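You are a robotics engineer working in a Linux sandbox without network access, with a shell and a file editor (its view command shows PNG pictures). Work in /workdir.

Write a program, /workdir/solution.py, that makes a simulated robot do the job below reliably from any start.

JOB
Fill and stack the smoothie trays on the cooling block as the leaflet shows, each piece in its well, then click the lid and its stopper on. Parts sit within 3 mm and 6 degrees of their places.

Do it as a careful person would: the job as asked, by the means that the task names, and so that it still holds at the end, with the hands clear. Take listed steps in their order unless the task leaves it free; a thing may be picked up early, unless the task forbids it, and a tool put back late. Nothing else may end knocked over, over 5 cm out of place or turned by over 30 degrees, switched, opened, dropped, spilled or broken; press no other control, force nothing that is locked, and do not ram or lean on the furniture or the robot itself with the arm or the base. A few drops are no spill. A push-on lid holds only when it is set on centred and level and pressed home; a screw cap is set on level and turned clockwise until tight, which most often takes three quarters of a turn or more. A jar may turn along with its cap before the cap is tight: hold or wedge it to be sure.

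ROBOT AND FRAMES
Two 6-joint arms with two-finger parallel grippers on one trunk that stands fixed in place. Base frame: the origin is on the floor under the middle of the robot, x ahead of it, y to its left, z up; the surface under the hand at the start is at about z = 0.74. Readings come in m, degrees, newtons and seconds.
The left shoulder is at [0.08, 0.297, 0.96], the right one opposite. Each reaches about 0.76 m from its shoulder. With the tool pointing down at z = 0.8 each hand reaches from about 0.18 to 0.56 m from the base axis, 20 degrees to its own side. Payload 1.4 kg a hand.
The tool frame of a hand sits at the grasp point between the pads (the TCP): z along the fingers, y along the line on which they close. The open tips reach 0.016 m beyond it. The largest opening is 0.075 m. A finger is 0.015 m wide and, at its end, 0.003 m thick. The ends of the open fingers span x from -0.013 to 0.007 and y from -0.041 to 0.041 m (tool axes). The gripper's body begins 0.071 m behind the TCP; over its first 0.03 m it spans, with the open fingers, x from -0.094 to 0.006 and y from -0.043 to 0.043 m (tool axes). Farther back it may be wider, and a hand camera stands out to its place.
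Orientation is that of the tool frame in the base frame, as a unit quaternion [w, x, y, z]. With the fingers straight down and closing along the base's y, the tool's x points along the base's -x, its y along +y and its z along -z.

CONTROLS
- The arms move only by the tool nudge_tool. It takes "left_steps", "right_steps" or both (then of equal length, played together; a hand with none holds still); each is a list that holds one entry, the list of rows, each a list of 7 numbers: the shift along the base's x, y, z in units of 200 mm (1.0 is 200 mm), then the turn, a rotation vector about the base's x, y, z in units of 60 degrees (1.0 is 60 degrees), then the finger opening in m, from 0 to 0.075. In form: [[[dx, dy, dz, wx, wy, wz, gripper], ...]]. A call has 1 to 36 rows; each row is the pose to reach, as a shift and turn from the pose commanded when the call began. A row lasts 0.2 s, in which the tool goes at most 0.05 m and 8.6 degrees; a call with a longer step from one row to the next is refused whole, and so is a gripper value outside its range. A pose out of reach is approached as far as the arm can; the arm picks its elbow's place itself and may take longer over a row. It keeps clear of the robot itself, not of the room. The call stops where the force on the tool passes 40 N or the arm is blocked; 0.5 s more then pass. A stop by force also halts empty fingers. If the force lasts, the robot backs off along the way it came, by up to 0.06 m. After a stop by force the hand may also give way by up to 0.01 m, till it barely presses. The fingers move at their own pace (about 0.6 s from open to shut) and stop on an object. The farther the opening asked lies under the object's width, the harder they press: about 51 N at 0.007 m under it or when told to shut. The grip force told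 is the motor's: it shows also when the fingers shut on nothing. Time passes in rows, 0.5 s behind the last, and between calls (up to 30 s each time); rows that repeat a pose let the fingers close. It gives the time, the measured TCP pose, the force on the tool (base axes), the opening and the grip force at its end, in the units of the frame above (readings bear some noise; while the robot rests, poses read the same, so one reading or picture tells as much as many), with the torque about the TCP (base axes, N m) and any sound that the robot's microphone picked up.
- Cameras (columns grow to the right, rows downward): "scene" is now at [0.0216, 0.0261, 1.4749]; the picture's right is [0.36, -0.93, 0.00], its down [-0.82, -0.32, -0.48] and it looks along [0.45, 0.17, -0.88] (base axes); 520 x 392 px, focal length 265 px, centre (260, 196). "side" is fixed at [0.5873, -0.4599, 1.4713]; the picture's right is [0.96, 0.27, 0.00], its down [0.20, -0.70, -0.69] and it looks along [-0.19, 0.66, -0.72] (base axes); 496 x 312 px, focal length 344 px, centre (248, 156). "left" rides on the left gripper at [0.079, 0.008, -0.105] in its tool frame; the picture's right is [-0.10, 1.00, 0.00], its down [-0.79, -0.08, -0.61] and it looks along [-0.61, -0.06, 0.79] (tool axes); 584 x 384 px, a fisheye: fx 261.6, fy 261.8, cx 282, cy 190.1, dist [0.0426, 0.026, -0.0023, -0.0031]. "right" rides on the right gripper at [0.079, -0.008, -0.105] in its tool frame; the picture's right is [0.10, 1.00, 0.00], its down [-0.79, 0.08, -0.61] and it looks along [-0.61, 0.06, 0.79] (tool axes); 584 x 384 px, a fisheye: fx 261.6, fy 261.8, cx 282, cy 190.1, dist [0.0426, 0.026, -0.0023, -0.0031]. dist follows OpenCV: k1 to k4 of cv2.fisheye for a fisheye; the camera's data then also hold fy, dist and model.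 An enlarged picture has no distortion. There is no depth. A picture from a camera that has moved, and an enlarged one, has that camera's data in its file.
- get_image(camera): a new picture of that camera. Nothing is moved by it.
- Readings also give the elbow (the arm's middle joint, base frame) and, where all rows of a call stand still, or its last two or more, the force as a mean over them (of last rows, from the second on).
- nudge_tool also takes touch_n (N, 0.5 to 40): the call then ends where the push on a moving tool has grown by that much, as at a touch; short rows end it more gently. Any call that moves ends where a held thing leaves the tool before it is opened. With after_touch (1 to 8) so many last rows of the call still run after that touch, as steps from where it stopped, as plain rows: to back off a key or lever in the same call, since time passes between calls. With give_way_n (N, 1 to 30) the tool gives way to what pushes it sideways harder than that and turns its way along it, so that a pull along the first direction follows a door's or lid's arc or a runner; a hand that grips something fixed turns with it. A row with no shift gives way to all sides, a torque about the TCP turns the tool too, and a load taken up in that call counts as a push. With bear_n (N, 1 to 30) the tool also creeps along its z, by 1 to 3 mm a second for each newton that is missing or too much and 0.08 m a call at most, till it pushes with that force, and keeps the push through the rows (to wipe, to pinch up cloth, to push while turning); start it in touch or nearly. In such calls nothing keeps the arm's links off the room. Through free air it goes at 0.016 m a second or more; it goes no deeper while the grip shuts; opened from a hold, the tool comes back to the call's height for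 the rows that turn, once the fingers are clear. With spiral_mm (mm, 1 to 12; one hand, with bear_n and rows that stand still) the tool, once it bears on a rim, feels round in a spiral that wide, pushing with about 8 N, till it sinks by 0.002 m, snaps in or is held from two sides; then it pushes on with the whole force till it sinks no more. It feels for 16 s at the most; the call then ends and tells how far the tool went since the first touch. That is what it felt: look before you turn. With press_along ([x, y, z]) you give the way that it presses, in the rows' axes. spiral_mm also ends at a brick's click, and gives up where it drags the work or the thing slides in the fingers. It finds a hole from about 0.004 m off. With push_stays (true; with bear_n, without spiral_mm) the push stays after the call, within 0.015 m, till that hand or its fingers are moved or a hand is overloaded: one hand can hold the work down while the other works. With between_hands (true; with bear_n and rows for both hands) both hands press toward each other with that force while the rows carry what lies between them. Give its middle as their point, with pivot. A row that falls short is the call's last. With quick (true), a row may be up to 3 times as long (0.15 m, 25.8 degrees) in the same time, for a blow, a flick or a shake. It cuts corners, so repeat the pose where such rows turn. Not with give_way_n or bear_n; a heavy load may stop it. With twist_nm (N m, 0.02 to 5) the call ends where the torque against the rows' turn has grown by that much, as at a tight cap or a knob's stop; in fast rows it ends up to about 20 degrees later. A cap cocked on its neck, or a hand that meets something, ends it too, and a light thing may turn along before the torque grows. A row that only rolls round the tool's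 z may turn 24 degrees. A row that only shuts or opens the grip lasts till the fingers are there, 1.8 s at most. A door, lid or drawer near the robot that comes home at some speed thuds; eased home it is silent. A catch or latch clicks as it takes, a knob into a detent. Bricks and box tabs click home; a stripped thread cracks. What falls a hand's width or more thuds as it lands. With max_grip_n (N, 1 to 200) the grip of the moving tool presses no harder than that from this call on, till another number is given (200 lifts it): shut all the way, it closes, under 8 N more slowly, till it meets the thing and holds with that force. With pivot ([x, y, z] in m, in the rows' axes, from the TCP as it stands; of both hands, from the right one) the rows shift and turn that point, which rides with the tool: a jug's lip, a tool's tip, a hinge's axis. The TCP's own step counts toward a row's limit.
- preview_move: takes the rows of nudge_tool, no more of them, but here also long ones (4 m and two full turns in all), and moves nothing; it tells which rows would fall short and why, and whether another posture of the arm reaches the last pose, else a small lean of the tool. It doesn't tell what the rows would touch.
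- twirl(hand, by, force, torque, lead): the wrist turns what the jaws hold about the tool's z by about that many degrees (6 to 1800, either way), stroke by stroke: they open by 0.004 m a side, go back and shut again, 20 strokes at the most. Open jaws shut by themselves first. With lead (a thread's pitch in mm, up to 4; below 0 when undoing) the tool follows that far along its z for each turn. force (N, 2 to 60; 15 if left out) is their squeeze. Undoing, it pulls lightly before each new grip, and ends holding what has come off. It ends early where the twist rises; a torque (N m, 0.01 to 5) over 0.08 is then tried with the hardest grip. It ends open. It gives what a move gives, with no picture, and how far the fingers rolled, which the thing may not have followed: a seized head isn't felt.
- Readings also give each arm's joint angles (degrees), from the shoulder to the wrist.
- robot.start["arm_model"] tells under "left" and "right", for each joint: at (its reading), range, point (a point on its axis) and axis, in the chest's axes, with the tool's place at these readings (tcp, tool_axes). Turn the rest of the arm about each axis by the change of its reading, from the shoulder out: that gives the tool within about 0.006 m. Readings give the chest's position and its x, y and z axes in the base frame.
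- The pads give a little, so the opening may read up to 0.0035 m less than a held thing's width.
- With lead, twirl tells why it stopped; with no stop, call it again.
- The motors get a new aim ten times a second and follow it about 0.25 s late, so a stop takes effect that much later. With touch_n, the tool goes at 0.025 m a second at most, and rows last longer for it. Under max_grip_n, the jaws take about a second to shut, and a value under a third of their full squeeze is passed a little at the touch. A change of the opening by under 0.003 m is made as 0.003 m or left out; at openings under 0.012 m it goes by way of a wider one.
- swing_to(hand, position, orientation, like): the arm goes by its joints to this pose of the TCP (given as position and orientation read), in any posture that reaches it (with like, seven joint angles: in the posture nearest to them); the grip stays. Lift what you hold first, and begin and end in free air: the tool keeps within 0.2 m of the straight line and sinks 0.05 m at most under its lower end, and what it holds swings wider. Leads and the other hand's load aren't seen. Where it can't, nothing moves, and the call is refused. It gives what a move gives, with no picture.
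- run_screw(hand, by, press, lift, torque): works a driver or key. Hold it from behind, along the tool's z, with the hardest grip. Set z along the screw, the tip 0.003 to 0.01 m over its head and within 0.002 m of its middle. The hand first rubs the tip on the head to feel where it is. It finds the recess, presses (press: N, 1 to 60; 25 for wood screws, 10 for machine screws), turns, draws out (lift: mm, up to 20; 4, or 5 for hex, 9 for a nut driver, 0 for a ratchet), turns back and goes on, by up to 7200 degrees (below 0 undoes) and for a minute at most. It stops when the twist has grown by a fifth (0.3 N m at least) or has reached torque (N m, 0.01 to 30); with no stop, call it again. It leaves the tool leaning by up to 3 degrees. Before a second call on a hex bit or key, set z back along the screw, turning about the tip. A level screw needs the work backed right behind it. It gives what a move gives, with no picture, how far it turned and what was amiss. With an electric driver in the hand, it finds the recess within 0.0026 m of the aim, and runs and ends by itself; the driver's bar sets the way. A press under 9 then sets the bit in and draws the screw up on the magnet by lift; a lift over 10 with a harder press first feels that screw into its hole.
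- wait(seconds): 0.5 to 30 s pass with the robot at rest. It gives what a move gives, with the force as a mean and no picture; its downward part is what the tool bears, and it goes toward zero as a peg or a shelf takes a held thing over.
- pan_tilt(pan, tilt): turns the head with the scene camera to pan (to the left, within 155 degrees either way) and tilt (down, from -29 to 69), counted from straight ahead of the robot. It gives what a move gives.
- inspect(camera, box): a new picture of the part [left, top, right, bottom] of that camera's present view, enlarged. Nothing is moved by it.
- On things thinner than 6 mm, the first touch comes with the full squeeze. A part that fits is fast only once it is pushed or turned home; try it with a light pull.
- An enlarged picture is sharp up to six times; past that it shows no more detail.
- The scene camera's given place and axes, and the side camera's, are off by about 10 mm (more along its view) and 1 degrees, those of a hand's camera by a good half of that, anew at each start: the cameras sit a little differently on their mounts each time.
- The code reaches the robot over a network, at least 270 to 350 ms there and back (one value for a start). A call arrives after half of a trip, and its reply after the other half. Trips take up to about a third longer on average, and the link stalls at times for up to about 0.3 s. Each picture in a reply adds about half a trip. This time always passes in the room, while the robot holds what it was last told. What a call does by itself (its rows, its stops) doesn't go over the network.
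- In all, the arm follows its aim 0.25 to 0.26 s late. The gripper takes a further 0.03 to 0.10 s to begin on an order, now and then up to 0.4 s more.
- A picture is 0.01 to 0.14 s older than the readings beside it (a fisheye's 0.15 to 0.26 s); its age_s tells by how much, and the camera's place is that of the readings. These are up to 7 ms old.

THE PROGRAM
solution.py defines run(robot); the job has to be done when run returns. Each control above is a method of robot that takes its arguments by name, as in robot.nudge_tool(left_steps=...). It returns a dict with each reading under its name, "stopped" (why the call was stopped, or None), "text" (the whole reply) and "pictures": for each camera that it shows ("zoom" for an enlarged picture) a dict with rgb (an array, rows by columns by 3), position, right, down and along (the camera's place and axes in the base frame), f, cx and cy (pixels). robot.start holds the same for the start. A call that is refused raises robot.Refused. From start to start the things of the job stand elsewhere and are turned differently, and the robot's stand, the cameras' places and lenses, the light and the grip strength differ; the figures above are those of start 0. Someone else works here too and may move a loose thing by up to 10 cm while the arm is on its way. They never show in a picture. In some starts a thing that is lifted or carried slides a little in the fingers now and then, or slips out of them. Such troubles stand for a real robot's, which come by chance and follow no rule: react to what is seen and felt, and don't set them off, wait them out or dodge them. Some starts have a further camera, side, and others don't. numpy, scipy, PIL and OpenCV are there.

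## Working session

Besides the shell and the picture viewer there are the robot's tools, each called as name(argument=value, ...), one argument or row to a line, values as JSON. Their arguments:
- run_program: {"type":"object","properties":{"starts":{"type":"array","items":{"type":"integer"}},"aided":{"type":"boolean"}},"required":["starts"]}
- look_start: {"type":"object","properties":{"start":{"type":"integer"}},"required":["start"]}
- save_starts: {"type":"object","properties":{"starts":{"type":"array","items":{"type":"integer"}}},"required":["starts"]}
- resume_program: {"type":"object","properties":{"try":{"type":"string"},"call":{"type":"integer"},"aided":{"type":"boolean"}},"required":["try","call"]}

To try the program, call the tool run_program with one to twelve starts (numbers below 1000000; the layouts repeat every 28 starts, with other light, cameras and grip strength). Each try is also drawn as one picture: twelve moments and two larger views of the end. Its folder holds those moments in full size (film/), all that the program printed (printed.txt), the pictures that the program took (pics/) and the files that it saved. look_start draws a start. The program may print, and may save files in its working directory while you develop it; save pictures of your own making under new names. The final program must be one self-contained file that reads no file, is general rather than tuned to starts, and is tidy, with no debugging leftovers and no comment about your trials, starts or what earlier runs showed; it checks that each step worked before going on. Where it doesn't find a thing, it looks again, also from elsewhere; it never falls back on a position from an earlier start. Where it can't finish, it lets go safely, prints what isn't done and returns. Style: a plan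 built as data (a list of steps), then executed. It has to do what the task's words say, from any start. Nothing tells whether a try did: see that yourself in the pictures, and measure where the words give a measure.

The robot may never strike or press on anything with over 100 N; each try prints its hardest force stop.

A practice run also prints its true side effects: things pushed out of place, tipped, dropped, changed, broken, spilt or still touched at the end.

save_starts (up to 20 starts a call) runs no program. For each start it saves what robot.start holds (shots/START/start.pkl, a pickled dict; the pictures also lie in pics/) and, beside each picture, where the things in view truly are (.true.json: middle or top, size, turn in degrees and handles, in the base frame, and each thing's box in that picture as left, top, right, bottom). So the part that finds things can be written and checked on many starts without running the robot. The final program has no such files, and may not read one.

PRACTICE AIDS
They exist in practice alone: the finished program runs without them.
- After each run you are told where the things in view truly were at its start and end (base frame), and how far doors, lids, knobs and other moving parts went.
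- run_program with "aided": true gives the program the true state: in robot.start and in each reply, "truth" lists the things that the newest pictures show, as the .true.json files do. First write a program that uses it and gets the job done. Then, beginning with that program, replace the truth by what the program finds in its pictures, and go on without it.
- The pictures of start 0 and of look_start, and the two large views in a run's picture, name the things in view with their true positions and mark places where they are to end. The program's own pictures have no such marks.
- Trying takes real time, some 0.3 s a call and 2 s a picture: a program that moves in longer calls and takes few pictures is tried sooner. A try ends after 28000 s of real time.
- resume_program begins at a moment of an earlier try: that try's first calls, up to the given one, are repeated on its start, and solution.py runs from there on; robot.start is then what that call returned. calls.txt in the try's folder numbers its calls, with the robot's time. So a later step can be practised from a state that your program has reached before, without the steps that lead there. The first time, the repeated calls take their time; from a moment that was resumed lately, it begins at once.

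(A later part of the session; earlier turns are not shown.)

```bash
cd /workdir && cat src/d_chain.py src/e_arm.py
```

```text
# ---------------------------------------------------------------- an arm's links

# Joints: azimuth, shoulder, elbow, wrist, side, roll.
AZIMUTH, SHOULDER, ELBOW, WRIST, SIDE, ROLL = range(6)
LOWEST = np.array([-115, -25, 35, -85, -60, -114]) * DEG
HIGHEST = np.array([115, 85, 165, 85, 60, 114]) * DEG
SPARE = np.array([5, 5, 9, 2.3, 5, 3]) * DEG
ARM_BASES = {"left": (0.06, 0.3, 0.96), "right": (0.06, -0.3, 0.96)}
SHOULDER_OUT, UPPER_ARM, FOREARM, WRIST_LINK, HAND_LINK, TCP_ASIDE = 0.02, 0.264, 0.25224, 0.074, 0.1663, 0.044
FOREARM_BEND = 13.76 * DEG


def forward(joints):
    """Tool poses, from the arm's base, for joint angles."""
    azimuth, shoulder, elbow, wrist, side, roll = np.moveaxis(np.asarray(joints)[..., None], -2, 0)
    pitch = shoulder + elbow + wrist
    links = ((UPPER_ARM, shoulder), (FOREARM, shoulder + elbow - FOREARM_BEND), (WRIST_LINK, pitch))
    reach = SHOULDER_OUT * X + sum(length * (np.sin(angle) * X + np.cos(angle) * Z) for length, angle in links)
    swing = rotation(azimuth * Z)
    axes = swing @ rotation(pitch * Y) @ rotation(-side * X) @ rotation(roll * Z)
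    return frame((swing @ reach[..., None])[..., 0] + axes @ [TCP_ASIDE, 0, HAND_LINK], axes)


def inverse(poses):
    """Joint angles for tool poses; for a pose that is too far, the elbow ends just beyond its limit."""
    axes = poses[..., :3, :3]
    x, y, z = np.moveaxis(poses[..., :3, 3] - axes @ [TCP_ASIDE, 0, HAND_LINK], -1, 0)
    azimuth = np.arctan2(y, x)
    local = rotation(-azimuth[..., None] * Z) @ axes
    pitch = np.arctan2(local[..., 0, 2], local[..., 2, 2]) % (2 * np.pi)
    out, up = np.hypot(x, y) - SHOULDER_OUT - WRIST_LINK * np.sin(pitch), z - WRIST_LINK * np.cos(pitch)
    cosine = (out ** 2 + up ** 2 - UPPER_ARM ** 2 - FOREARM ** 2) / (2 * UPPER_ARM * FOREARM)
    cosine = cosine.clip(-1, np.cos(LOWEST[ELBOW] - FOREARM_BEND - DEG))
    bend = np.arccos(cosine)
    shoulder = np.arctan2(out, up) - np.arctan2(FOREARM * np.sin(bend), UPPER_ARM + FOREARM * cosine)
    elbow = bend + FOREARM_BEND
    return np.stack([azimuth, shoulder, elbow, pitch - shoulder - elbow, np.arcsin(local[..., 1, 2].clip(-1, 1)),
                     np.arctan2(local[..., 1, 0], local[..., 1, 1])], -1)


def joint_margin(joints):
    return np.minimum(joints - LOWEST, HIGHEST - joints).min(-1)


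def raised(joints, heights):
    return inverse(moved(forward(joints), np.multiply.outer(heights, Z))).clip(LOWEST - DEG, HIGHEST + DEG)


def derivative(function, at, step=1e-5):
    here = function(at)
    return here, np.array([function(at + step * axis) - here for axis in np.eye(len(at))]).T / step


class Calibration:
    """Where the tool and its camera truly are for given motor readings, refined by every sighting."""

    # Joint zeros, base shift, base tilt, camera turn about the fingertips, sag of five links.
    TYPICAL = np.r_[[0] * 9, np.array([0, -0.95, 0, 0, 0, 0.45, 0.2, 0.4, 0.73, 0.93]) * DEG]
    SPREAD = np.r_[np.array([1.3, 0.25, 0.25, 2.6, 1.6, 2.6]) * DEG, 0.010, 0.010, 0.002,
                   np.array([0.25, 0.3, 0.25, 0.6, 0.15, 0.15, 0.15, 0.2, 0.2, 0.2]) * DEG]
    SHIFT_PER_WRIST_ZERO = 0.26

    def __init__(self, base, mount):
        self.base, self.mount = frame(base), mount
        self.values, self.covariance = self.TYPICAL.copy(), np.diag(self.SPREAD ** 2)

    def stand(self, values):
        return moved(self.base, values[6:9] + self.SHIFT_PER_WRIST_ZERO * values[WRIST] * X, (*values[9:11], 0))

    @staticmethod
    def deviation(joints, values):
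        _, shoulder, elbow, wrist, side, _ = np.moveaxis(joints, -1, 0)
        forearm, pitch, sag = np.sin(shoulder + elbow - FOREARM_BEND), shoulder + elbow + wrist, values[14:]
        return values[:6] + np.stack([0 * side, sag[0] * np.sin(shoulder) + sag[1] * forearm, sag[2] * forearm,
                                      sag[3] * np.sin(pitch), sag[4] * np.sin(side) * np.cos(pitch), 0 * side], -1)

    def tool(self, joints, values=None):
        values = self.values if values is None else values
        return self.stand(values) @ forward(joints + self.deviation(joints, values))

    def camera(self, joints, values=None):
        values = self.values if values is None else values
        return self.tool(joints, values) @ frame(TIPS, rotation(values[11:14])) @ frame(-TIPS) @ self.mount

    def joints(self, poses):
        true = inverse(inv(self.stand(self.values)) @ poses)
        return true - self.deviation(true - self.values[:6], self.values)

    def learn(self, joints, seen, known, covariance):
        """Take in that a thing whose pose is known was seen so from the camera. False if that can't be."""
        def mismatch(values):
            return np.concatenate(difference(self.camera(joints, values) @ seen, known))

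        values = self.values
        for _ in range(3):
            residual, jacobian = derivative(mismatch, values)
            residual = residual + jacobian @ (self.values - values)
            weight = inv(jacobian @ self.covariance @ jacobian.T + covariance)
            gain = self.covariance @ jacobian.T @ weight
            values = self.values - gain @ residual
        if residual @ weight @ residual > 30:
            return False
        self.values, self.covariance = values, self.covariance - gain @ jacobian @ self.covariance
        return True



# ---------------------------------------------------------------- cameras and arms

class Camera:
    """Takes enlarged pictures of given places."""

    def __init__(self, robot, name):
        self.robot, self.name, self.lens = robot, name, robot.start["pictures"][name]
        self.cast = np.array([-0.055, 0.04])

    def pixels(self, local):
        lens, off_axis = self.lens, norm(local[:, :2], axis=1, keepdims=True) + 1e-9
        angle = np.arctan2(off_axis, local[:, 2:]).clip(0, 1.4)
        if lens.get("model") == "fisheye":
            radius = angle * (1 + sum(k * angle ** (2 * n + 2) for n, k in enumerate(lens["dist"])))
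        else:
            radius = np.tan(angle)
        return local[:, :2] / off_axis * radius * lens["f"] + [lens["cx"], lens["cy"]]

    def enlarge(self, pose, box):
        return View(self.robot.inspect(camera=self.name, box=[int(v) for v in box])["pictures"]["zoom"], pose, self.cast)

    def look(self, pose, points):
        pixels, size = self.pixels(transform(inv(pose), points)), np.array(self.lens["rgb"].shape[1::-1])
        half = np.clip((np.ptp(pixels, axis=0) / size).max(), 1 / 6, 1) * size / 2
        middle = np.clip((pixels.min(0) + pixels.max(0)) / 2, half, size - half)
        return self.enlarge(pose, [*(middle - half), *(middle + half)])


class Arm:
    """One arm: moves in joint space against the joints' friction, and knows where its hand and camera are."""

    DROOP = np.array([0, -0.18, -0.12, 0, 0, 0]) * DEG
    BACKLASH = np.array([0.18, 0.09, 0, 0, 0.08, 0.05]) * DEG
    PARKED = {"left": np.array([110, 5, 100, 75, 0, 0]) * DEG, "right": np.array([-100, 5, 100, 75, 0, 0]) * DEG}

    def __init__(self, robot, side):
        self.robot, self.side, self.camera = robot, side, Camera(robot, side)
        self.links = np.zeros(6)
        self.read(robot.start)
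        self.aim, self.anchored, self.opening = self.motors, False, WIDEST
        self.calibration = Calibration(ARM_BASES[side], inv(self.reading) @ camera_pose(self.camera.lens))

    def read(self, reply):
        w, *xyz = reply[f"{self.side}_orientation"]
        self.reading = frame(reply[f"{self.side}_position"], Rotation.from_quat([*xyz, w]).as_matrix())
        angles, mirror = reply[f"{self.side}_joint angles"], 1 if self.side == "left" else -1
        self.motors = np.array([-mirror * angles[0], angles[1], angles[3], angles[4],
                                mirror * (angles[5] - 90), -mirror * angles[6]]) * DEG
        self.links = np.clip(self.links, self.motors - self.BACKLASH, self.motors + self.BACKLASH)
        self.gap, self.grip_force = reply[f"{self.side}_finger_gap"], reply[f"{self.side}_finger_force"]
        return reply

    @staticmethod
    def friction(joints):
        """How far each joint's aim has to lead it; the shoulder's share grows with its load."""
        load = np.sin(joints[..., SHOULDER, None]).clip(0) * (np.arange(6) == SHOULDER)
        return (np.array([0.34, 0.75, 0.80, 0.73, 0.72, 0.69]) + 1.0 * load) * DEG

    @property
    def tool(self):
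        return self.calibration.tool(self.links)

    def look(self, points):
        view = self.camera.look(self.calibration.camera(self.links), points)
        fingers = view.cover(finger_solids(self.gap) + [PALM], self.tool)
        view.hidden = ndimage.binary_dilation(fingers, iterations=int(0.0008 * view.scale(self.tool[:3, 3])) + 2)
        return view

    def find_mount(self):
        """Find where the camera sits on the hand from the outline of the fingers."""
        view = self.camera.enlarge(self.calibration.mount, (182, 90, 382, 290))
        fingers = Shape("dark", 0.05, finger_solids(self.gap, FINGER[:3]), roughness=0.00025)
        found = fit([view], fingers, np.eye(4), freedom(0.005, 0.6, 0.6), 0.016)
        self.calibration.mount = inv(found.pose) @ self.calibration.mount
        return found.support

    def anchor(self):
        """Command the present pose outright, so that the commanded pose is known again."""
        pose = frame(ARM_BASES[self.side]) @ forward(self.motors)
        x, y, z, w = Rotation.from_matrix(pose[:3, :3]).as_quat().tolist()
        self.aim, self.anchored = self.motors, True
        self.read(self.robot.swing_to(hand=self.side, position=pose[:3, 3].tolist(), orientation=[w, x, y, z]))

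    def nudge(self, shifts, spins, **options):
        rows = np.c_[np.divide(shifts, 0.2), np.divide(spins, 60 * DEG), [self.opening] * len(shifts)]
        return self.read(self.robot.nudge_tool(**{f"{self.side}_steps": [rows.tolist()]}, **options))

    def send(self, aims, hold=4, **options):
        """Command a run of joint aims, split into rows of allowed length, and let the arm come to rest."""
        rows = [self.aim]
        for aim in np.clip(aims, LOWEST - SPARE, HIGHEST + SPARE):
            shift, spin = difference(forward(aim), forward(rows[-1]))
            rows += list(np.linspace(rows[-1], aim, int(max(norm(shift) / 0.048, norm(spin) / (8.3 * DEG))) + 2)[1:])
        rows = np.array(rows[1:] + rows[-1:] * hold)
        for first in range(0, len(rows), 36):
            batch = rows[first:first + 36]
            reply = self.nudge(*difference(forward(batch), forward(self.aim)), **options)
            self.aim = batch[-1]
            if reply["stopped"] or "out of reach" in reply["text"]:
                self.anchored = False
                raise Setback(f"the {self.side} arm did not get there: {reply['stopped'] or 'out of reach'}")
        return reply

    def rest(self, hold=1, **options):
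        """Aim every joint at where it stands, so that it neither pushes nor creeps."""
        return self.send([self.motors + self.DROOP], hold, **options)

    def follow(self, path, **options):
        """Run through joint waypoints, each joint led by its friction and the slower wrist joints a row ahead."""
        path = np.vstack([self.motors, path])
        ahead = np.vstack([path[1:], path[-1]])
        heading = ahead - np.vstack([path[0], path[:-1]])
        aims = np.hstack([path[:, :WRIST], ahead[:, WRIST:]])
        lead = self.friction(path) * np.tanh(heading / (0.03 * DEG))
        lead[:2, SHOULDER] *= 1.3
        return self.send(aims + self.DROOP + lead, **options)

    def without_shoulder(self, joints, target, point, lever):
        """Joint angles that bring a point of the tool to its target while the shoulder, which moves in jerks, stays."""
        joints, free = joints.copy(), np.arange(6) != SHOULDER
        for _ in range(3):
            poses = self.calibration.tool(joints + 1e-5 * np.eye(7, 6, -1))
            errors = np.hstack(difference(poses @ frame(point), target @ frame(point))) * [1, 1, 1, lever, lever, lever]
            joints[free] -= np.linalg.lstsq((errors[1:] - errors[0])[free].T / 1e-5, errors[0], rcond=None)[0]
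        return joints.clip(LOWEST - SPARE + DEG, HIGHEST + SPARE - DEG)

    def settle(self, target, point, tolerance, lever=0.02, rounds=8):
        """Creep, joint by joint, until a point of the tool is within tolerance of its target. Returns the miss."""
        lead = self.friction(self.motors)
        for attempt in range(rounds + 1):
            wanted = self.without_shoulder(self.links, target, point, lever)
            poses = self.calibration.tool(np.vstack([self.links + np.diag(wanted - self.links), wanted]))
            shifts, spins = difference(poses @ frame(point), self.tool @ frame(point))
            *misses, miss = np.hypot(norm(shifts * [1, 1, 0.6], axis=1), lever * norm(spins, axis=1))
            if miss < tolerance or attempt == rounds:
                return miss
            way = np.sign(wanted - self.links) * (np.array(misses) >= min(0.55 * tolerance, max(misses)))
            goal = np.where(way, wanted + way * self.BACKLASH, self.motors)
            shares = np.linspace(0, 1, int(miss / 0.005) + 2)[1:, None]
            shares = np.where(np.arange(6) < WRIST, shares, np.minimum(shares + shares[0], 1))
            self.send(self.motors + shares * (goal - self.motors) + way * lead + self.DROOP)
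            lead = np.clip(lead + 0.35 * way * (goal - self.motors), 0, 3 * self.friction(goal))

    def glide(self, path, pace, **options):
        """Follow a fine path at the given metres per row, starting and ending gently."""
        path = np.vstack([self.motors, path])
        shifts, spins = difference(forward(path[1:]), forward(path[:-1]))
        rows = np.r_[0, np.cumsum(np.maximum(norm(shifts, axis=1) / pace, norm(spins, axis=1) / (7 * DEG)) + 1e-9)]
        count = int(rows[-1] + 2.5)
        speeds = np.minimum(np.minimum(np.arange(count), np.arange(count)[::-1]) * 0.4 + 0.3, 1)
        marks = np.cumsum(speeds) / speeds.sum() * rows[-1]
        return self.follow(np.transpose([np.interp(marks, rows, angles) for angles in path.T]), **options)

    def rise(self, height):
        """Lift the fingertips straight up by a little."""
        self.glide([self.without_shoulder(self.motors, moved(self.tool, height * Z), TIPS, 0.02)], 0.008, hold=2)

    def poise(self, target, point, height):
        """Go to a height over the target, with the shoulder already where the target needs it."""
        joints = self.without_shoulder(self.calibration.joints(target), moved(target, height * Z), point, 0.02)
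        self.glide([joints], 0.01)

    def open(self, opening):
        self.opening = float(np.clip(opening, 0, WIDEST))
        self.rest(hold=3)

    def shut(self, force):
        self.opening = 0.0
        self.rest(hold=9, max_grip_n=force)
```

```bash
cd /workdir && cat src/f_room.py src/g_plan.py
```

```text
# ---------------------------------------------------------------- finding things

@dataclass(eq=False)
class Thing:
    kind: str
    pose: np.ndarray
    support: float = 1.0

    @property
    def place(self):
        return self.pose[:3, 3]


def small_things(view, kinds, z):
    """The patches in a view that have the colour and about the outline of a small part with its middle at height z."""
    height, width = view.hidden.shape
    points = view.on_plane(np.stack(np.meshgrid(np.arange(width), np.arange(height)), -1), z)
    scale = view.scale(points[height // 2, width // 2])
    tone = chroma(cv2.GaussianBlur(view.rgb, (0, 0), min(0.0013 * scale, 2.5))) - view.cast
    rival = np.min([colour_distance(tone, colour) for colour in ("grey", "wood")], 0).clip(0, 1.7)
    found = []
    for kind in kinds:
        shape = SHAPES[kind]
        like = (colour_distance(tone, shape.colour) < rival) & ~view.hidden
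        density = cv2.GaussianBlur(like.astype(np.float32), (0, 0), 0.007 * scale)
        peaks = (density == ndimage.maximum_filter(density, int(0.025 * scale) | 1)) & (density > 0.4) & (density < 0.99)
        patch = points[like]
        for centre in points[peaks]:
            for _ in range(3):
                near = patch[norm(patch - centre, axis=1) < 1.2 * shape.radius + 0.003]
                centre = near.mean(0) if len(near) else centre
            if len(near) < 10 or not view.shows(view.project(centre + circle(0.012, 0)[0])).all():
                continue
            along = np.linalg.eigh(np.cov(near[:, :2].T))[1][:, 1]
            pose = level(centre - Z * np.vstack(shape.solids)[:, 2].mean(), np.arctan2(along[1], along[0]))
            covered = view.cover(shape.solids, pose)
            around = (norm(patch - centre, axis=1) < shape.radius + 0.008).sum()
            overlap = (covered & like).sum() / (around + (covered & ~like).sum())
            if overlap > 0.25:
                found.append(Thing(kind, pose, overlap))
    return found


def distinct(things):
    kept = []
    for thing in sorted(things, key=lambda thing: -thing.support):
        if all(norm(thing.place - other.place) > 0.019 for other in kept):
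            kept.append(thing)
    return kept


def drop_of(kind, poses):
    """How far a part's lowest point lies under its origin."""
    return -(poses[..., 2, :3] @ np.vstack(BODIES[kind]).T).min(-1)


def around(place, radius):
    return circle(radius, 0, count=12)[0] + place


def resting_pose(views, thing, floors, reach):
    """Fit a small part, lying flat on one of the floors if the pictures allow that, else leaning or on its side."""
    kind, shape = thing.kind, SHAPES[thing.kind]

    def attempt(place, axes, height, loose, reach):
        start = frame(views[0].on_plane(views[0].project(place), height), axes[:3, :3])
        return fit(views, shape, start, loose, reach, slack=0.003)

    def best(fits):
        return max(fits, key=lambda found: found.support)

    upright = turn(Z, yaw_of(thing.pose))
    flat = best(attempt(thing.place, upright, floor + drop_of(kind, upright), freedom(0.01, 0.3, 20, 0.0007), reach)
                for floor in floors)
    if flat.support > (0.62 if len(floors) == 1 else 0.72):
        return flat
    if kind in ROUND:
        spins = np.vstack([circle(angle * DEG, 0, count=count)[0] for angle, count in ((0, 1), (30, 5), (90, 7))])
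    else:
        spins = np.array([(0, 0, 0), (64, 0, 0), (-64, 0, 0), (0, 25, 0), (0, -25, 0)]) * DEG
    tilted = best(attempt(flat.pose[:3, 3], axes, min(floors) + 0.002 + drop_of(kind, axes), freedom(0.005, 12, 20, 0.003), 0.005)
                  for axes in [*(flat.pose @ frame(axes=rotation(spins))), thing.pose])
    return tilted if tilted.support > flat.support + 0.05 else flat


def holder_in(view, board):
    """The stopper's wooden ring, told from the wooden board by its dark hole."""
    cell = 0.001
    rgb, points = from_above(view, board[:3, 3], 0.17, BOARD_Z + 0.008, cell)
    radii = norm(np.mgrid[-13:14, -13:14], axis=0)
    ring = ((radii > 6.5) & (radii < 10.8)).astype(np.float32)
    match = np.pad(cv2.matchTemplate(rgb.mean(-1), ring, cv2.TM_CCOEFF_NORMED), 13)
    match *= cv2.blur(view.likeness(rgb, "wood"), (15, 15)) > 0.5
    best = np.unravel_index(match.argmax(), match.shape)
    return [Thing("holder", level(points[best] - 0.004 * Z), match[best])] if match[best] > 0.45 else []


class Room:
    """What stands where on the table, as the head camera sees it."""

    def __init__(self, robot):
        self.robot, self.camera = robot, Camera(robot, "scene")
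        self.things, self.stacked = [], ["block"]
        self.board, self.table_edge, self.overview, self.stack_view = None, 0.0, None, None
        self.misalignment = np.eye(4)
        self.turn_head(*HEAD_POSES[0])

    def turn_head(self, pan, tilt):
        self.robot.pan_tilt(pan=pan, tilt=tilt)
        self.head = camera_pose(self.robot.get_image(camera="scene")["pictures"]["scene"])

    def look(self, points):
        return self.camera.look(self.head @ self.misalignment, points)

    def all(self, *kinds):
        return [thing for thing in self.things if thing.kind in kinds]

    def the(self, kind):
        if not self.all(kind):
            raise Setback(f"the {kind} is not in sight")
        return self.all(kind)[0]

    @property
    def top(self):
        return self.the(self.stacked[-1])

    def level_camera(self):
        """Correct the camera's height and tilt so that the rims lie level at their known heights."""
        rims = self.all("block", *TRAYS)
        corners = transform(np.array([rim.pose for rim in rims]), box((*-RIM_HALF, 0), (*RIM_HALF, 0)))
        heights = np.array([[USUAL_TOP[rim.kind]] for rim in rims])
        eye = self.head @ self.misalignment

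        def correction(values):
            return moved(eye, values[0] * Z, (*values[1:], 0)) @ inv(eye)

        def errors(values):
            return (transform(correction(values), corners)[..., 2] - heights).ravel() / 0.0005

        values = np.zeros(3)
        for loss in ("soft_l1", "cauchy"):
            values = least_squares(errors, values, loss=loss, x_scale=0.01).x
        self.misalignment = inv(self.head) @ correction(values) @ eye
        self.things = []

    def find_flat(self, kind, view, zoom):
        """Find the block, a tray or the lid in a view, and refine it in a closer one unless it stands as before."""
        shape, known = SHAPES[kind], self.all(kind)
        if known:
            again = fit([view], shape, known[0].pose, freedom(0.003, 0.1, 2, 0.0003), 0.004)
            shift, spin = difference(again.pose, known[0].pose)
            if again.support > 0.3 and norm(shift) + shape.radius * norm(spin) < 0.0015:
                return known
        heights = {USUAL_TOP[kind]} | {round(thing.place[2], 2) for thing in known}
        if known and kind not in self.stacked:
            heights |= {round(top.place[2] + drop_of(kind, np.eye(4)), 2) for top in self.all(self.stacked[-1])}
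        guesses = [thing.pose for thing in known]
        for z in heights:
            if kind == "lid":
                guesses += lid_guesses(view, (0.45, 0.0), 0.45, z)
            else:
                depth = z - TABLE_Z if kind == "block" else TRAY_HEIGHT
                guesses += [match_box(view, pixels, z, depth)[0] for pixels in blobs(view.mask(shape.colour))[:2]]
        rough = [fit([view], shape, guess, freedom(0.01, 1.5, 5, 0.006), 0.012) for guess in guesses]
        for guess in sorted(rough, key=lambda found: -found.support)[:2]:
            close = zoom(around(guess.pose[:3, 3], 0.125))
            found = fit([close], shape, guess.pose, freedom(0.01, 3, 3, 0.015), 0.008)
            if found.support > 0.4:
                return [Thing(kind, found.pose, found.support)]
        return []

    def find_board(self):
        """The pose of the board that holds the pieces, and the table's near edge."""
        rgb, points = from_above(self.overview, (0.5, 0.0), 0.45, BOARD_Z, 0.003)
        wood = ndimage.binary_closing(self.overview.likeness(rgb, "wood") > 0.5)
        patches = [patch for patch in blobs(wood) if len(patch) > 2000]
        if patches:
            patch = min(patches, key=lambda patch: patch[:, 1].mean())
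            centre, sides, degrees = cv2.minAreaRect(points[patch[:, 1], patch[:, 0], :2].astype(np.float32))
            if self.board is None or norm(np.sort(sides)[::-1] - 2 * BOARD_HALF) < 0.012:
                self.board = level((*centre, BOARD_Z), (degrees + 90 * (sides[0] < sides[1])) * DEG)
        if self.board is None:
            raise Setback("the board with the pieces is not in sight")
        if not self.table_edge:
            xs, (x, y) = points[0, :, 0], self.board[:2, 3]
            brightness = np.median(rgb[np.abs(points[:, 0, 1] - y) < 0.25].mean(-1), 0)
            dark = brightness < 0.6 * np.median(brightness[xs > x])
            self.table_edge = xs[dark & (xs < x - BOARD_HALF[0] - 0.02)].max(initial=PLATE_EDGE)

    def floors(self, place):
        """The heights of the surfaces that a small part at this place may rest on."""
        heights = [TABLE_Z]
        slabs = [(self.board, BOARD_HALF, 0)] + [(thing.pose, RIM_HALF, FLOOR_Z[thing.kind]) for thing in self.all(*FLOOR_Z)]
        for pose, half, floor in slabs:
            local = transform(inv(pose), place)[:2]
            inside = (half - np.abs(local)).min()
            if inside > -0.035:
                heights = heights * int(inside < 0.015) + [transform(pose, (*local, floor))[2]]
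        return heights

    def find_small(self, view):
        """The small parts in a view, other than those on the stack."""
        hidden = view.hidden
        for thing in self.all("block", *TRAYS, self.stacked[-1]):
            view.hidden = view.hidden | view.cover([box((*-RIM_HALF - 0.002, TABLE_Z - thing.place[2]), (*RIM_HALF + 0.002, 0))], thing.pose)
        view.hidden = view.hidden | view.cover(LEAFLET, frame(self.board[:3, 3]))
        found, view.hidden = small_things(view, SMALL, BOARD_Z + 0.008), hidden
        for thing in found:
            height = np.mean(self.floors(thing.place)).clip(0, BOARD_Z + LID_HEIGHT) + drop_of(thing.kind, thing.pose)
            thing.pose[:3, 3] = view.on_plane(view.project(thing.place), height)
        return [thing for thing in found if thing.place[0] > self.table_edge + 0.004]

    def find_on_stack(self):
        """Measure the top of the stack closely, and find the small parts that lie on it."""
        top = self.top
        view = self.stack_view = self.look(around(top.place - 0.01 * Z, 0.115))
        top.pose = fit([view], SHAPES[top.kind], top.pose, freedom(0.003, 1, 2), 0.004).pose
        floor, found = top.place[2] + FLOOR_Z[top.kind], []
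        if top.kind != "block":
            view.hidden = ~view.cover([box((*-RIM_HALF + WALL, 0), (*RIM_HALF - WALL, 0))], top.pose)
            for thing in distinct(small_things(view, SMALL, floor + 0.009)):
                pose, support, _ = resting_pose([view], thing, [floor], 0.006)
                if thing.support > 0.4:
                    found.append(Thing(thing.kind, pose, 1 + support))
            view.hidden[:] = False
        return found

    def survey(self):
        """Look over the whole table; the arms have to be out of the way."""
        view = self.overview = self.look(box((0.25, -0.38, TABLE_Z), (0.75, 0.78, TABLE_Z)))
        if self.board is None:
            tones = chroma(from_above(view, (0.55, 0.1), 0.3, TABLE_Z, 0.01)[0]).reshape(-1, 2)
            view.cast = self.camera.cast = commonest_tone(tones, view.cast)
        self.find_board()
        uncovered = [kind for kind in FLOOR_Z if kind not in self.stacked[:-1]]
        self.things = [thing for kind in uncovered for thing in self.find_flat(kind, view, self.look)]

    def survey_small(self):
        found = self.find_on_stack() + self.find_small(self.overview)
        for thing in found:
            thing.support *= 0.6
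        for ahead in (-0.09, 0.11):
            view = self.look(box((-0.13, -0.2, 0), (0.13, 0.2, 0)) + self.board[:3, 3] + ahead * X)
            found += self.find_small(view) + holder_in(view, self.board)
        self.things += distinct(found)

# ---------------------------------------------------------------- keeping clear and choosing grips

def hand_points(opening):
    """Points on the fingers, palm, camera and wrist, in the tool frame."""
    rails = [[(row[x], side * (opening / 2 + row[y]), row[0]) for row in FINGER]
             for x, y, side in product((1, 2), (3, 4), (1, -1))]
    heights = np.array([0.016, 0.012, 0.007, 0.002, -0.004, -0.01, -0.017, -0.025, -0.034, -0.044, -0.051, -0.058])
    fingers = np.array([[np.interp(-heights, -FINGER[:, 0], column) for column in np.transpose(rail)] for rail in rails])
    fingers = np.concatenate([fingers, (fingers[2:4] + fingers[6:8]) / 2]).transpose(0, 2, 1).reshape(-1, 3)
    palm = list(product(np.linspace(-0.097, 0.01, 6), np.linspace(-0.05, 0.05, 5), [-0.053]))
    camera = lathe([(0.0, -0.092), (0.021, -0.098), (0.026, -0.115)], 8) + 0.079 * X
    wrist = lathe([(0.032, -0.11), (0.035, -0.16), (0.05, -0.2)], 8) - TCP_ASIDE * X
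    return np.vstack([fingers, palm, PALM, camera, wrist, [(0.035, 0, -0.11)]])


class Terrain:
    """A height map of everything that a hand must keep clear of, widened by several margins."""

    CELL, CORNER, CELLS = 0.0015, np.array([0.1, -0.55]), (560, 960)
    PENALTIES = {0.0015: 30, 0.003: 2.5, 0.006: 0.8, 0.012: 0.25}

    def __init__(self, room, without=None):
        self.heights = np.full(self.CELLS, TABLE_Z, np.float32)
        solids = [PLATE, transform(room.board, box((*-BOARD_HALF, 0), (*BOARD_HALF, 0)))]
        solids += [strip + room.board[:3, 3] for strip in LEAFLET]
        solids += [transform(thing.pose, solid) for thing in room.things if thing is not without for solid in BODIES[thing.kind]]
        for solid in sorted(solids, key=lambda solid: solid[:, 2].max()):
            outline = np.round((solid[:, :2] - self.CORNER) / self.CELL)[:, ::-1].astype(np.int32)
            cv2.fillConvexPoly(self.heights, cv2.convexHull(outline), float(max(solid[:, 2].max(), TABLE_Z)))
        self.widened = []
        for margin in self.PENALTIES:
            cells = round(margin / self.CELL)
            disc = norm(np.mgrid[-cells:cells + 1, -cells:cells + 1], axis=0) < cells - 0.2
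            self.widened.append(cv2.dilate(self.heights, disc.astype(np.uint8)).ravel())

    def cells(self, points):
        cells = ((points[..., :2] - self.CORNER) / self.CELL + 0.5).astype(int).clip(0, np.subtract(self.CELLS, 1))
        return cells @ [self.CELLS[1], 1]

    def crowding(self, poses, points):
        """A penalty for each pose that grows as the points come near things."""
        points = transform(poses, points)
        cells = self.cells(points)
        depths = [(heights[cells] - points[..., 2]).max(-1) for heights in self.widened]
        return sum(penalty * np.clip((depth + 0.002) / 0.003, 0, 1) for penalty, depth in zip(self.PENALTIES.values(), depths))

    def lift_needed(self, poses, points):
        points = transform(poses, points)
        return (self.widened[-1][self.cells(points)] - points[..., 2]).max(-1)


Grip = namedtuple("Grip", "width opening force point")
GRIPS = {
    "banana": Grip(0.031, 0.011, 4.5, 0.0115 * Z),
    "apricot": Grip(0.031, 0.011, 4.5, 0.012 * Z),
    "date": Grip(0.020, 0.011, 4.5, 0.012 * Z),
    "nut": Grip(0.020, 0.011, 4.5, 0.012 * Z),
    "stopper": Grip(0.014, 0.016, 25, 0.011 * Z),
    "lid": Grip(2 * KNOB_RADIUS, 0.016, 45, 0.0105 * Z),
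    **dict.fromkeys(TRAYS, Grip(WALL, 0.019, 45, 0.006 * Z)),
}
LONG_WIDTH = 0.040
STEEPEST = 43 * DEG


def holds(thing):
    """Ways to hold a thing from above: tool poses in its frame, the widths gripped and how much each is disliked."""
    kind, width = thing.kind, GRIPS[thing.kind].width
    if kind in TRAYS:
        spots = [(level((along, side * (RIM_HALF[1] - WALL / 2), -0.009)), width, 250 * along ** 2)
                 for side in (1, -1) for along in (-0.06, -0.03, 0, 0.03, 0.06)]
        spots += [(level((side * (RIM_HALF[0] - WALL / 2), along, -0.009), np.pi / 2), width, 0.5 + 250 * along ** 2)
                  for side in (1, -1) for along in (-0.03, 0, 0.03)]
    elif kind in ROUND or kind == "lid":
        height = {"stopper": 0.011, "lid": 0.0085}.get(kind, 0)
        spots = [(level(height * Z, yaw), width, 0) for yaw in np.arange(0, 180, 15) * DEG]
    else:
        spots = [(np.eye(4), width, 0), (turn(Z, np.pi / 2), LONG_WIDTH, 0.7)]
        spots += [(turn(X, roll), 0.017, 1.0) for roll in (-60 * DEG, 60 * DEG) if tilt_of(thing.pose) > 45 * DEG]
    skews = np.array([0, -10, 10, -20, 20, -28, 28] if kind in TRAYS else [0, -8, 8] if kind in PIECES else [0]) * DEG
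    index, half_turn, skew, lean = np.array(list(product(range(len(spots)), (0, np.pi), skews, np.arange(0, 360, 7.5) * DEG))).T
    places, widths, dislikes = (np.array(column)[index.astype(int)] for column in zip(*spots))
    axes = places @ turn(Z, half_turn)
    taken, held = (axes @ turn(X, angle) @ turn(Y, np.pi - lean) for angle in (skew, skew * (kind not in TRAYS)))
    up = (thing.pose @ taken)[:, 2]
    offset = frame(-GRIPS[kind].point + 0.004 * up[:, :1] * X - np.abs(up[:, 1:2]) * widths[:, None] * 0.3 * Z)
    keep = -up[:, 2] > np.cos(STEEPEST)
    dislikes = dislikes + (skew != 0) * 1.0 + 5 * np.abs(skew)
    return (taken @ offset)[keep], (held @ offset)[keep], widths[keep], dislikes[keep]


def pose_costs(arm, terrain, poses, opening):
    """How awkward each tool pose is: its lean, nearness to the joints' limits and to things, and a blocked view."""
    joints = arm.calibration.joints(poses)
    margin = joint_margin(joints)
    costs = np.where(margin > 0, (tilt_of(poses) / (30 * DEG)) ** 2 + 3 * np.exp(-margin.clip(0) / (5 * DEG)), np.inf)
    sight = np.linspace(0.5 * TIPS, arm.calibration.mount[:3, 3], 12)[4:]
    reachable = np.isfinite(costs)
    _, first, back = np.unique(poses[reachable].round(4) + 0.0, axis=0, return_index=True, return_inverse=True)
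    crowding = [terrain.crowding(batch, hand_points(opening)) + 0.05 * terrain.crowding(batch, sight)
                for batch in np.array_split(poses[reachable][first], len(first) // 500 + 1)]
    costs[reachable] += np.concatenate(crowding)[back.ravel()]
    return costs + 0.05 * joints[..., ROLL] ** 2


def turned_copies(kind, pose):
    """The poses in which a part looks the same."""
    return pose @ turn(Z, np.arange(0, 360, 15 if kind in ROUND else 180) * DEG)


Grasp = namedtuple("Grasp", "cost arm thing pose hold width direct")


def best_grasp(arm, terrain, thing, seat, failed=(), near=None):
    """The best way for an arm to take a thing: for carrying it to its seat if that can be, else for setting it down."""
    taken, held, widths, costs = holds(thing)
    poses, onward = thing.pose @ taken, np.full(len(taken), np.inf)
    for width in set(widths):
        rows = widths == width
        costs[rows] += pose_costs(arm, terrain, poses[rows], width + GRIPS[thing.kind].opening)
        rows &= costs < costs.min() + 12
        if rows.any():
            goals = turned_copies(thing.kind, seat) @ held[rows, None]
            onward[rows] = 1.5 * pose_costs(arm, terrain, goals, width + RELEASE).min(1)
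    for pose in failed:
        shifts, spins = difference(poses, pose)
        costs += 1.5 * (norm(shifts, axis=1) < 0.02) * np.exp(-(norm(spins, axis=1) / (30 * DEG)) ** 2)
    if near is not None:
        shifts, spins = difference(poses, near)
        costs += np.tanh(norm(shifts, axis=1) / 0.1) + np.tanh(norm(spins, axis=1) / (20 * DEG))
    askew = np.arccos(np.clip(-held[:, 2, 2], -1, 1))
    relay = RELAY_COST + 5 * np.maximum(askew - 37 * DEG, 0)
    if arm.side == "left" and tilt_of(thing.pose) < 10 * DEG:
        relay = relay + 2 * RELAY_COST
    best = np.argmin(costs + np.minimum(onward, relay))
    return Grasp(costs[best] + min(onward[best], relay[best]), arm, thing, poses[best], held[best], widths[best],
                 onward[best] < relay[best])


RELEASE, RELAY_COST = 0.005, 5.0
Step = namedtuple("Step", "part onto well")


def seat_of(step, base):
    """Where a step's part belongs, for the pose of what it goes onto."""
    if step.well:
        return base @ frame((*WELLS[step.well], WELL_FLOOR_Z + drop_of(step.part, np.eye(4))))
    return base @ frame({"lid": 0.004, "stopper": KNOB_HEIGHT}.get(step.part, TRAY_PITCH) * Z)
```

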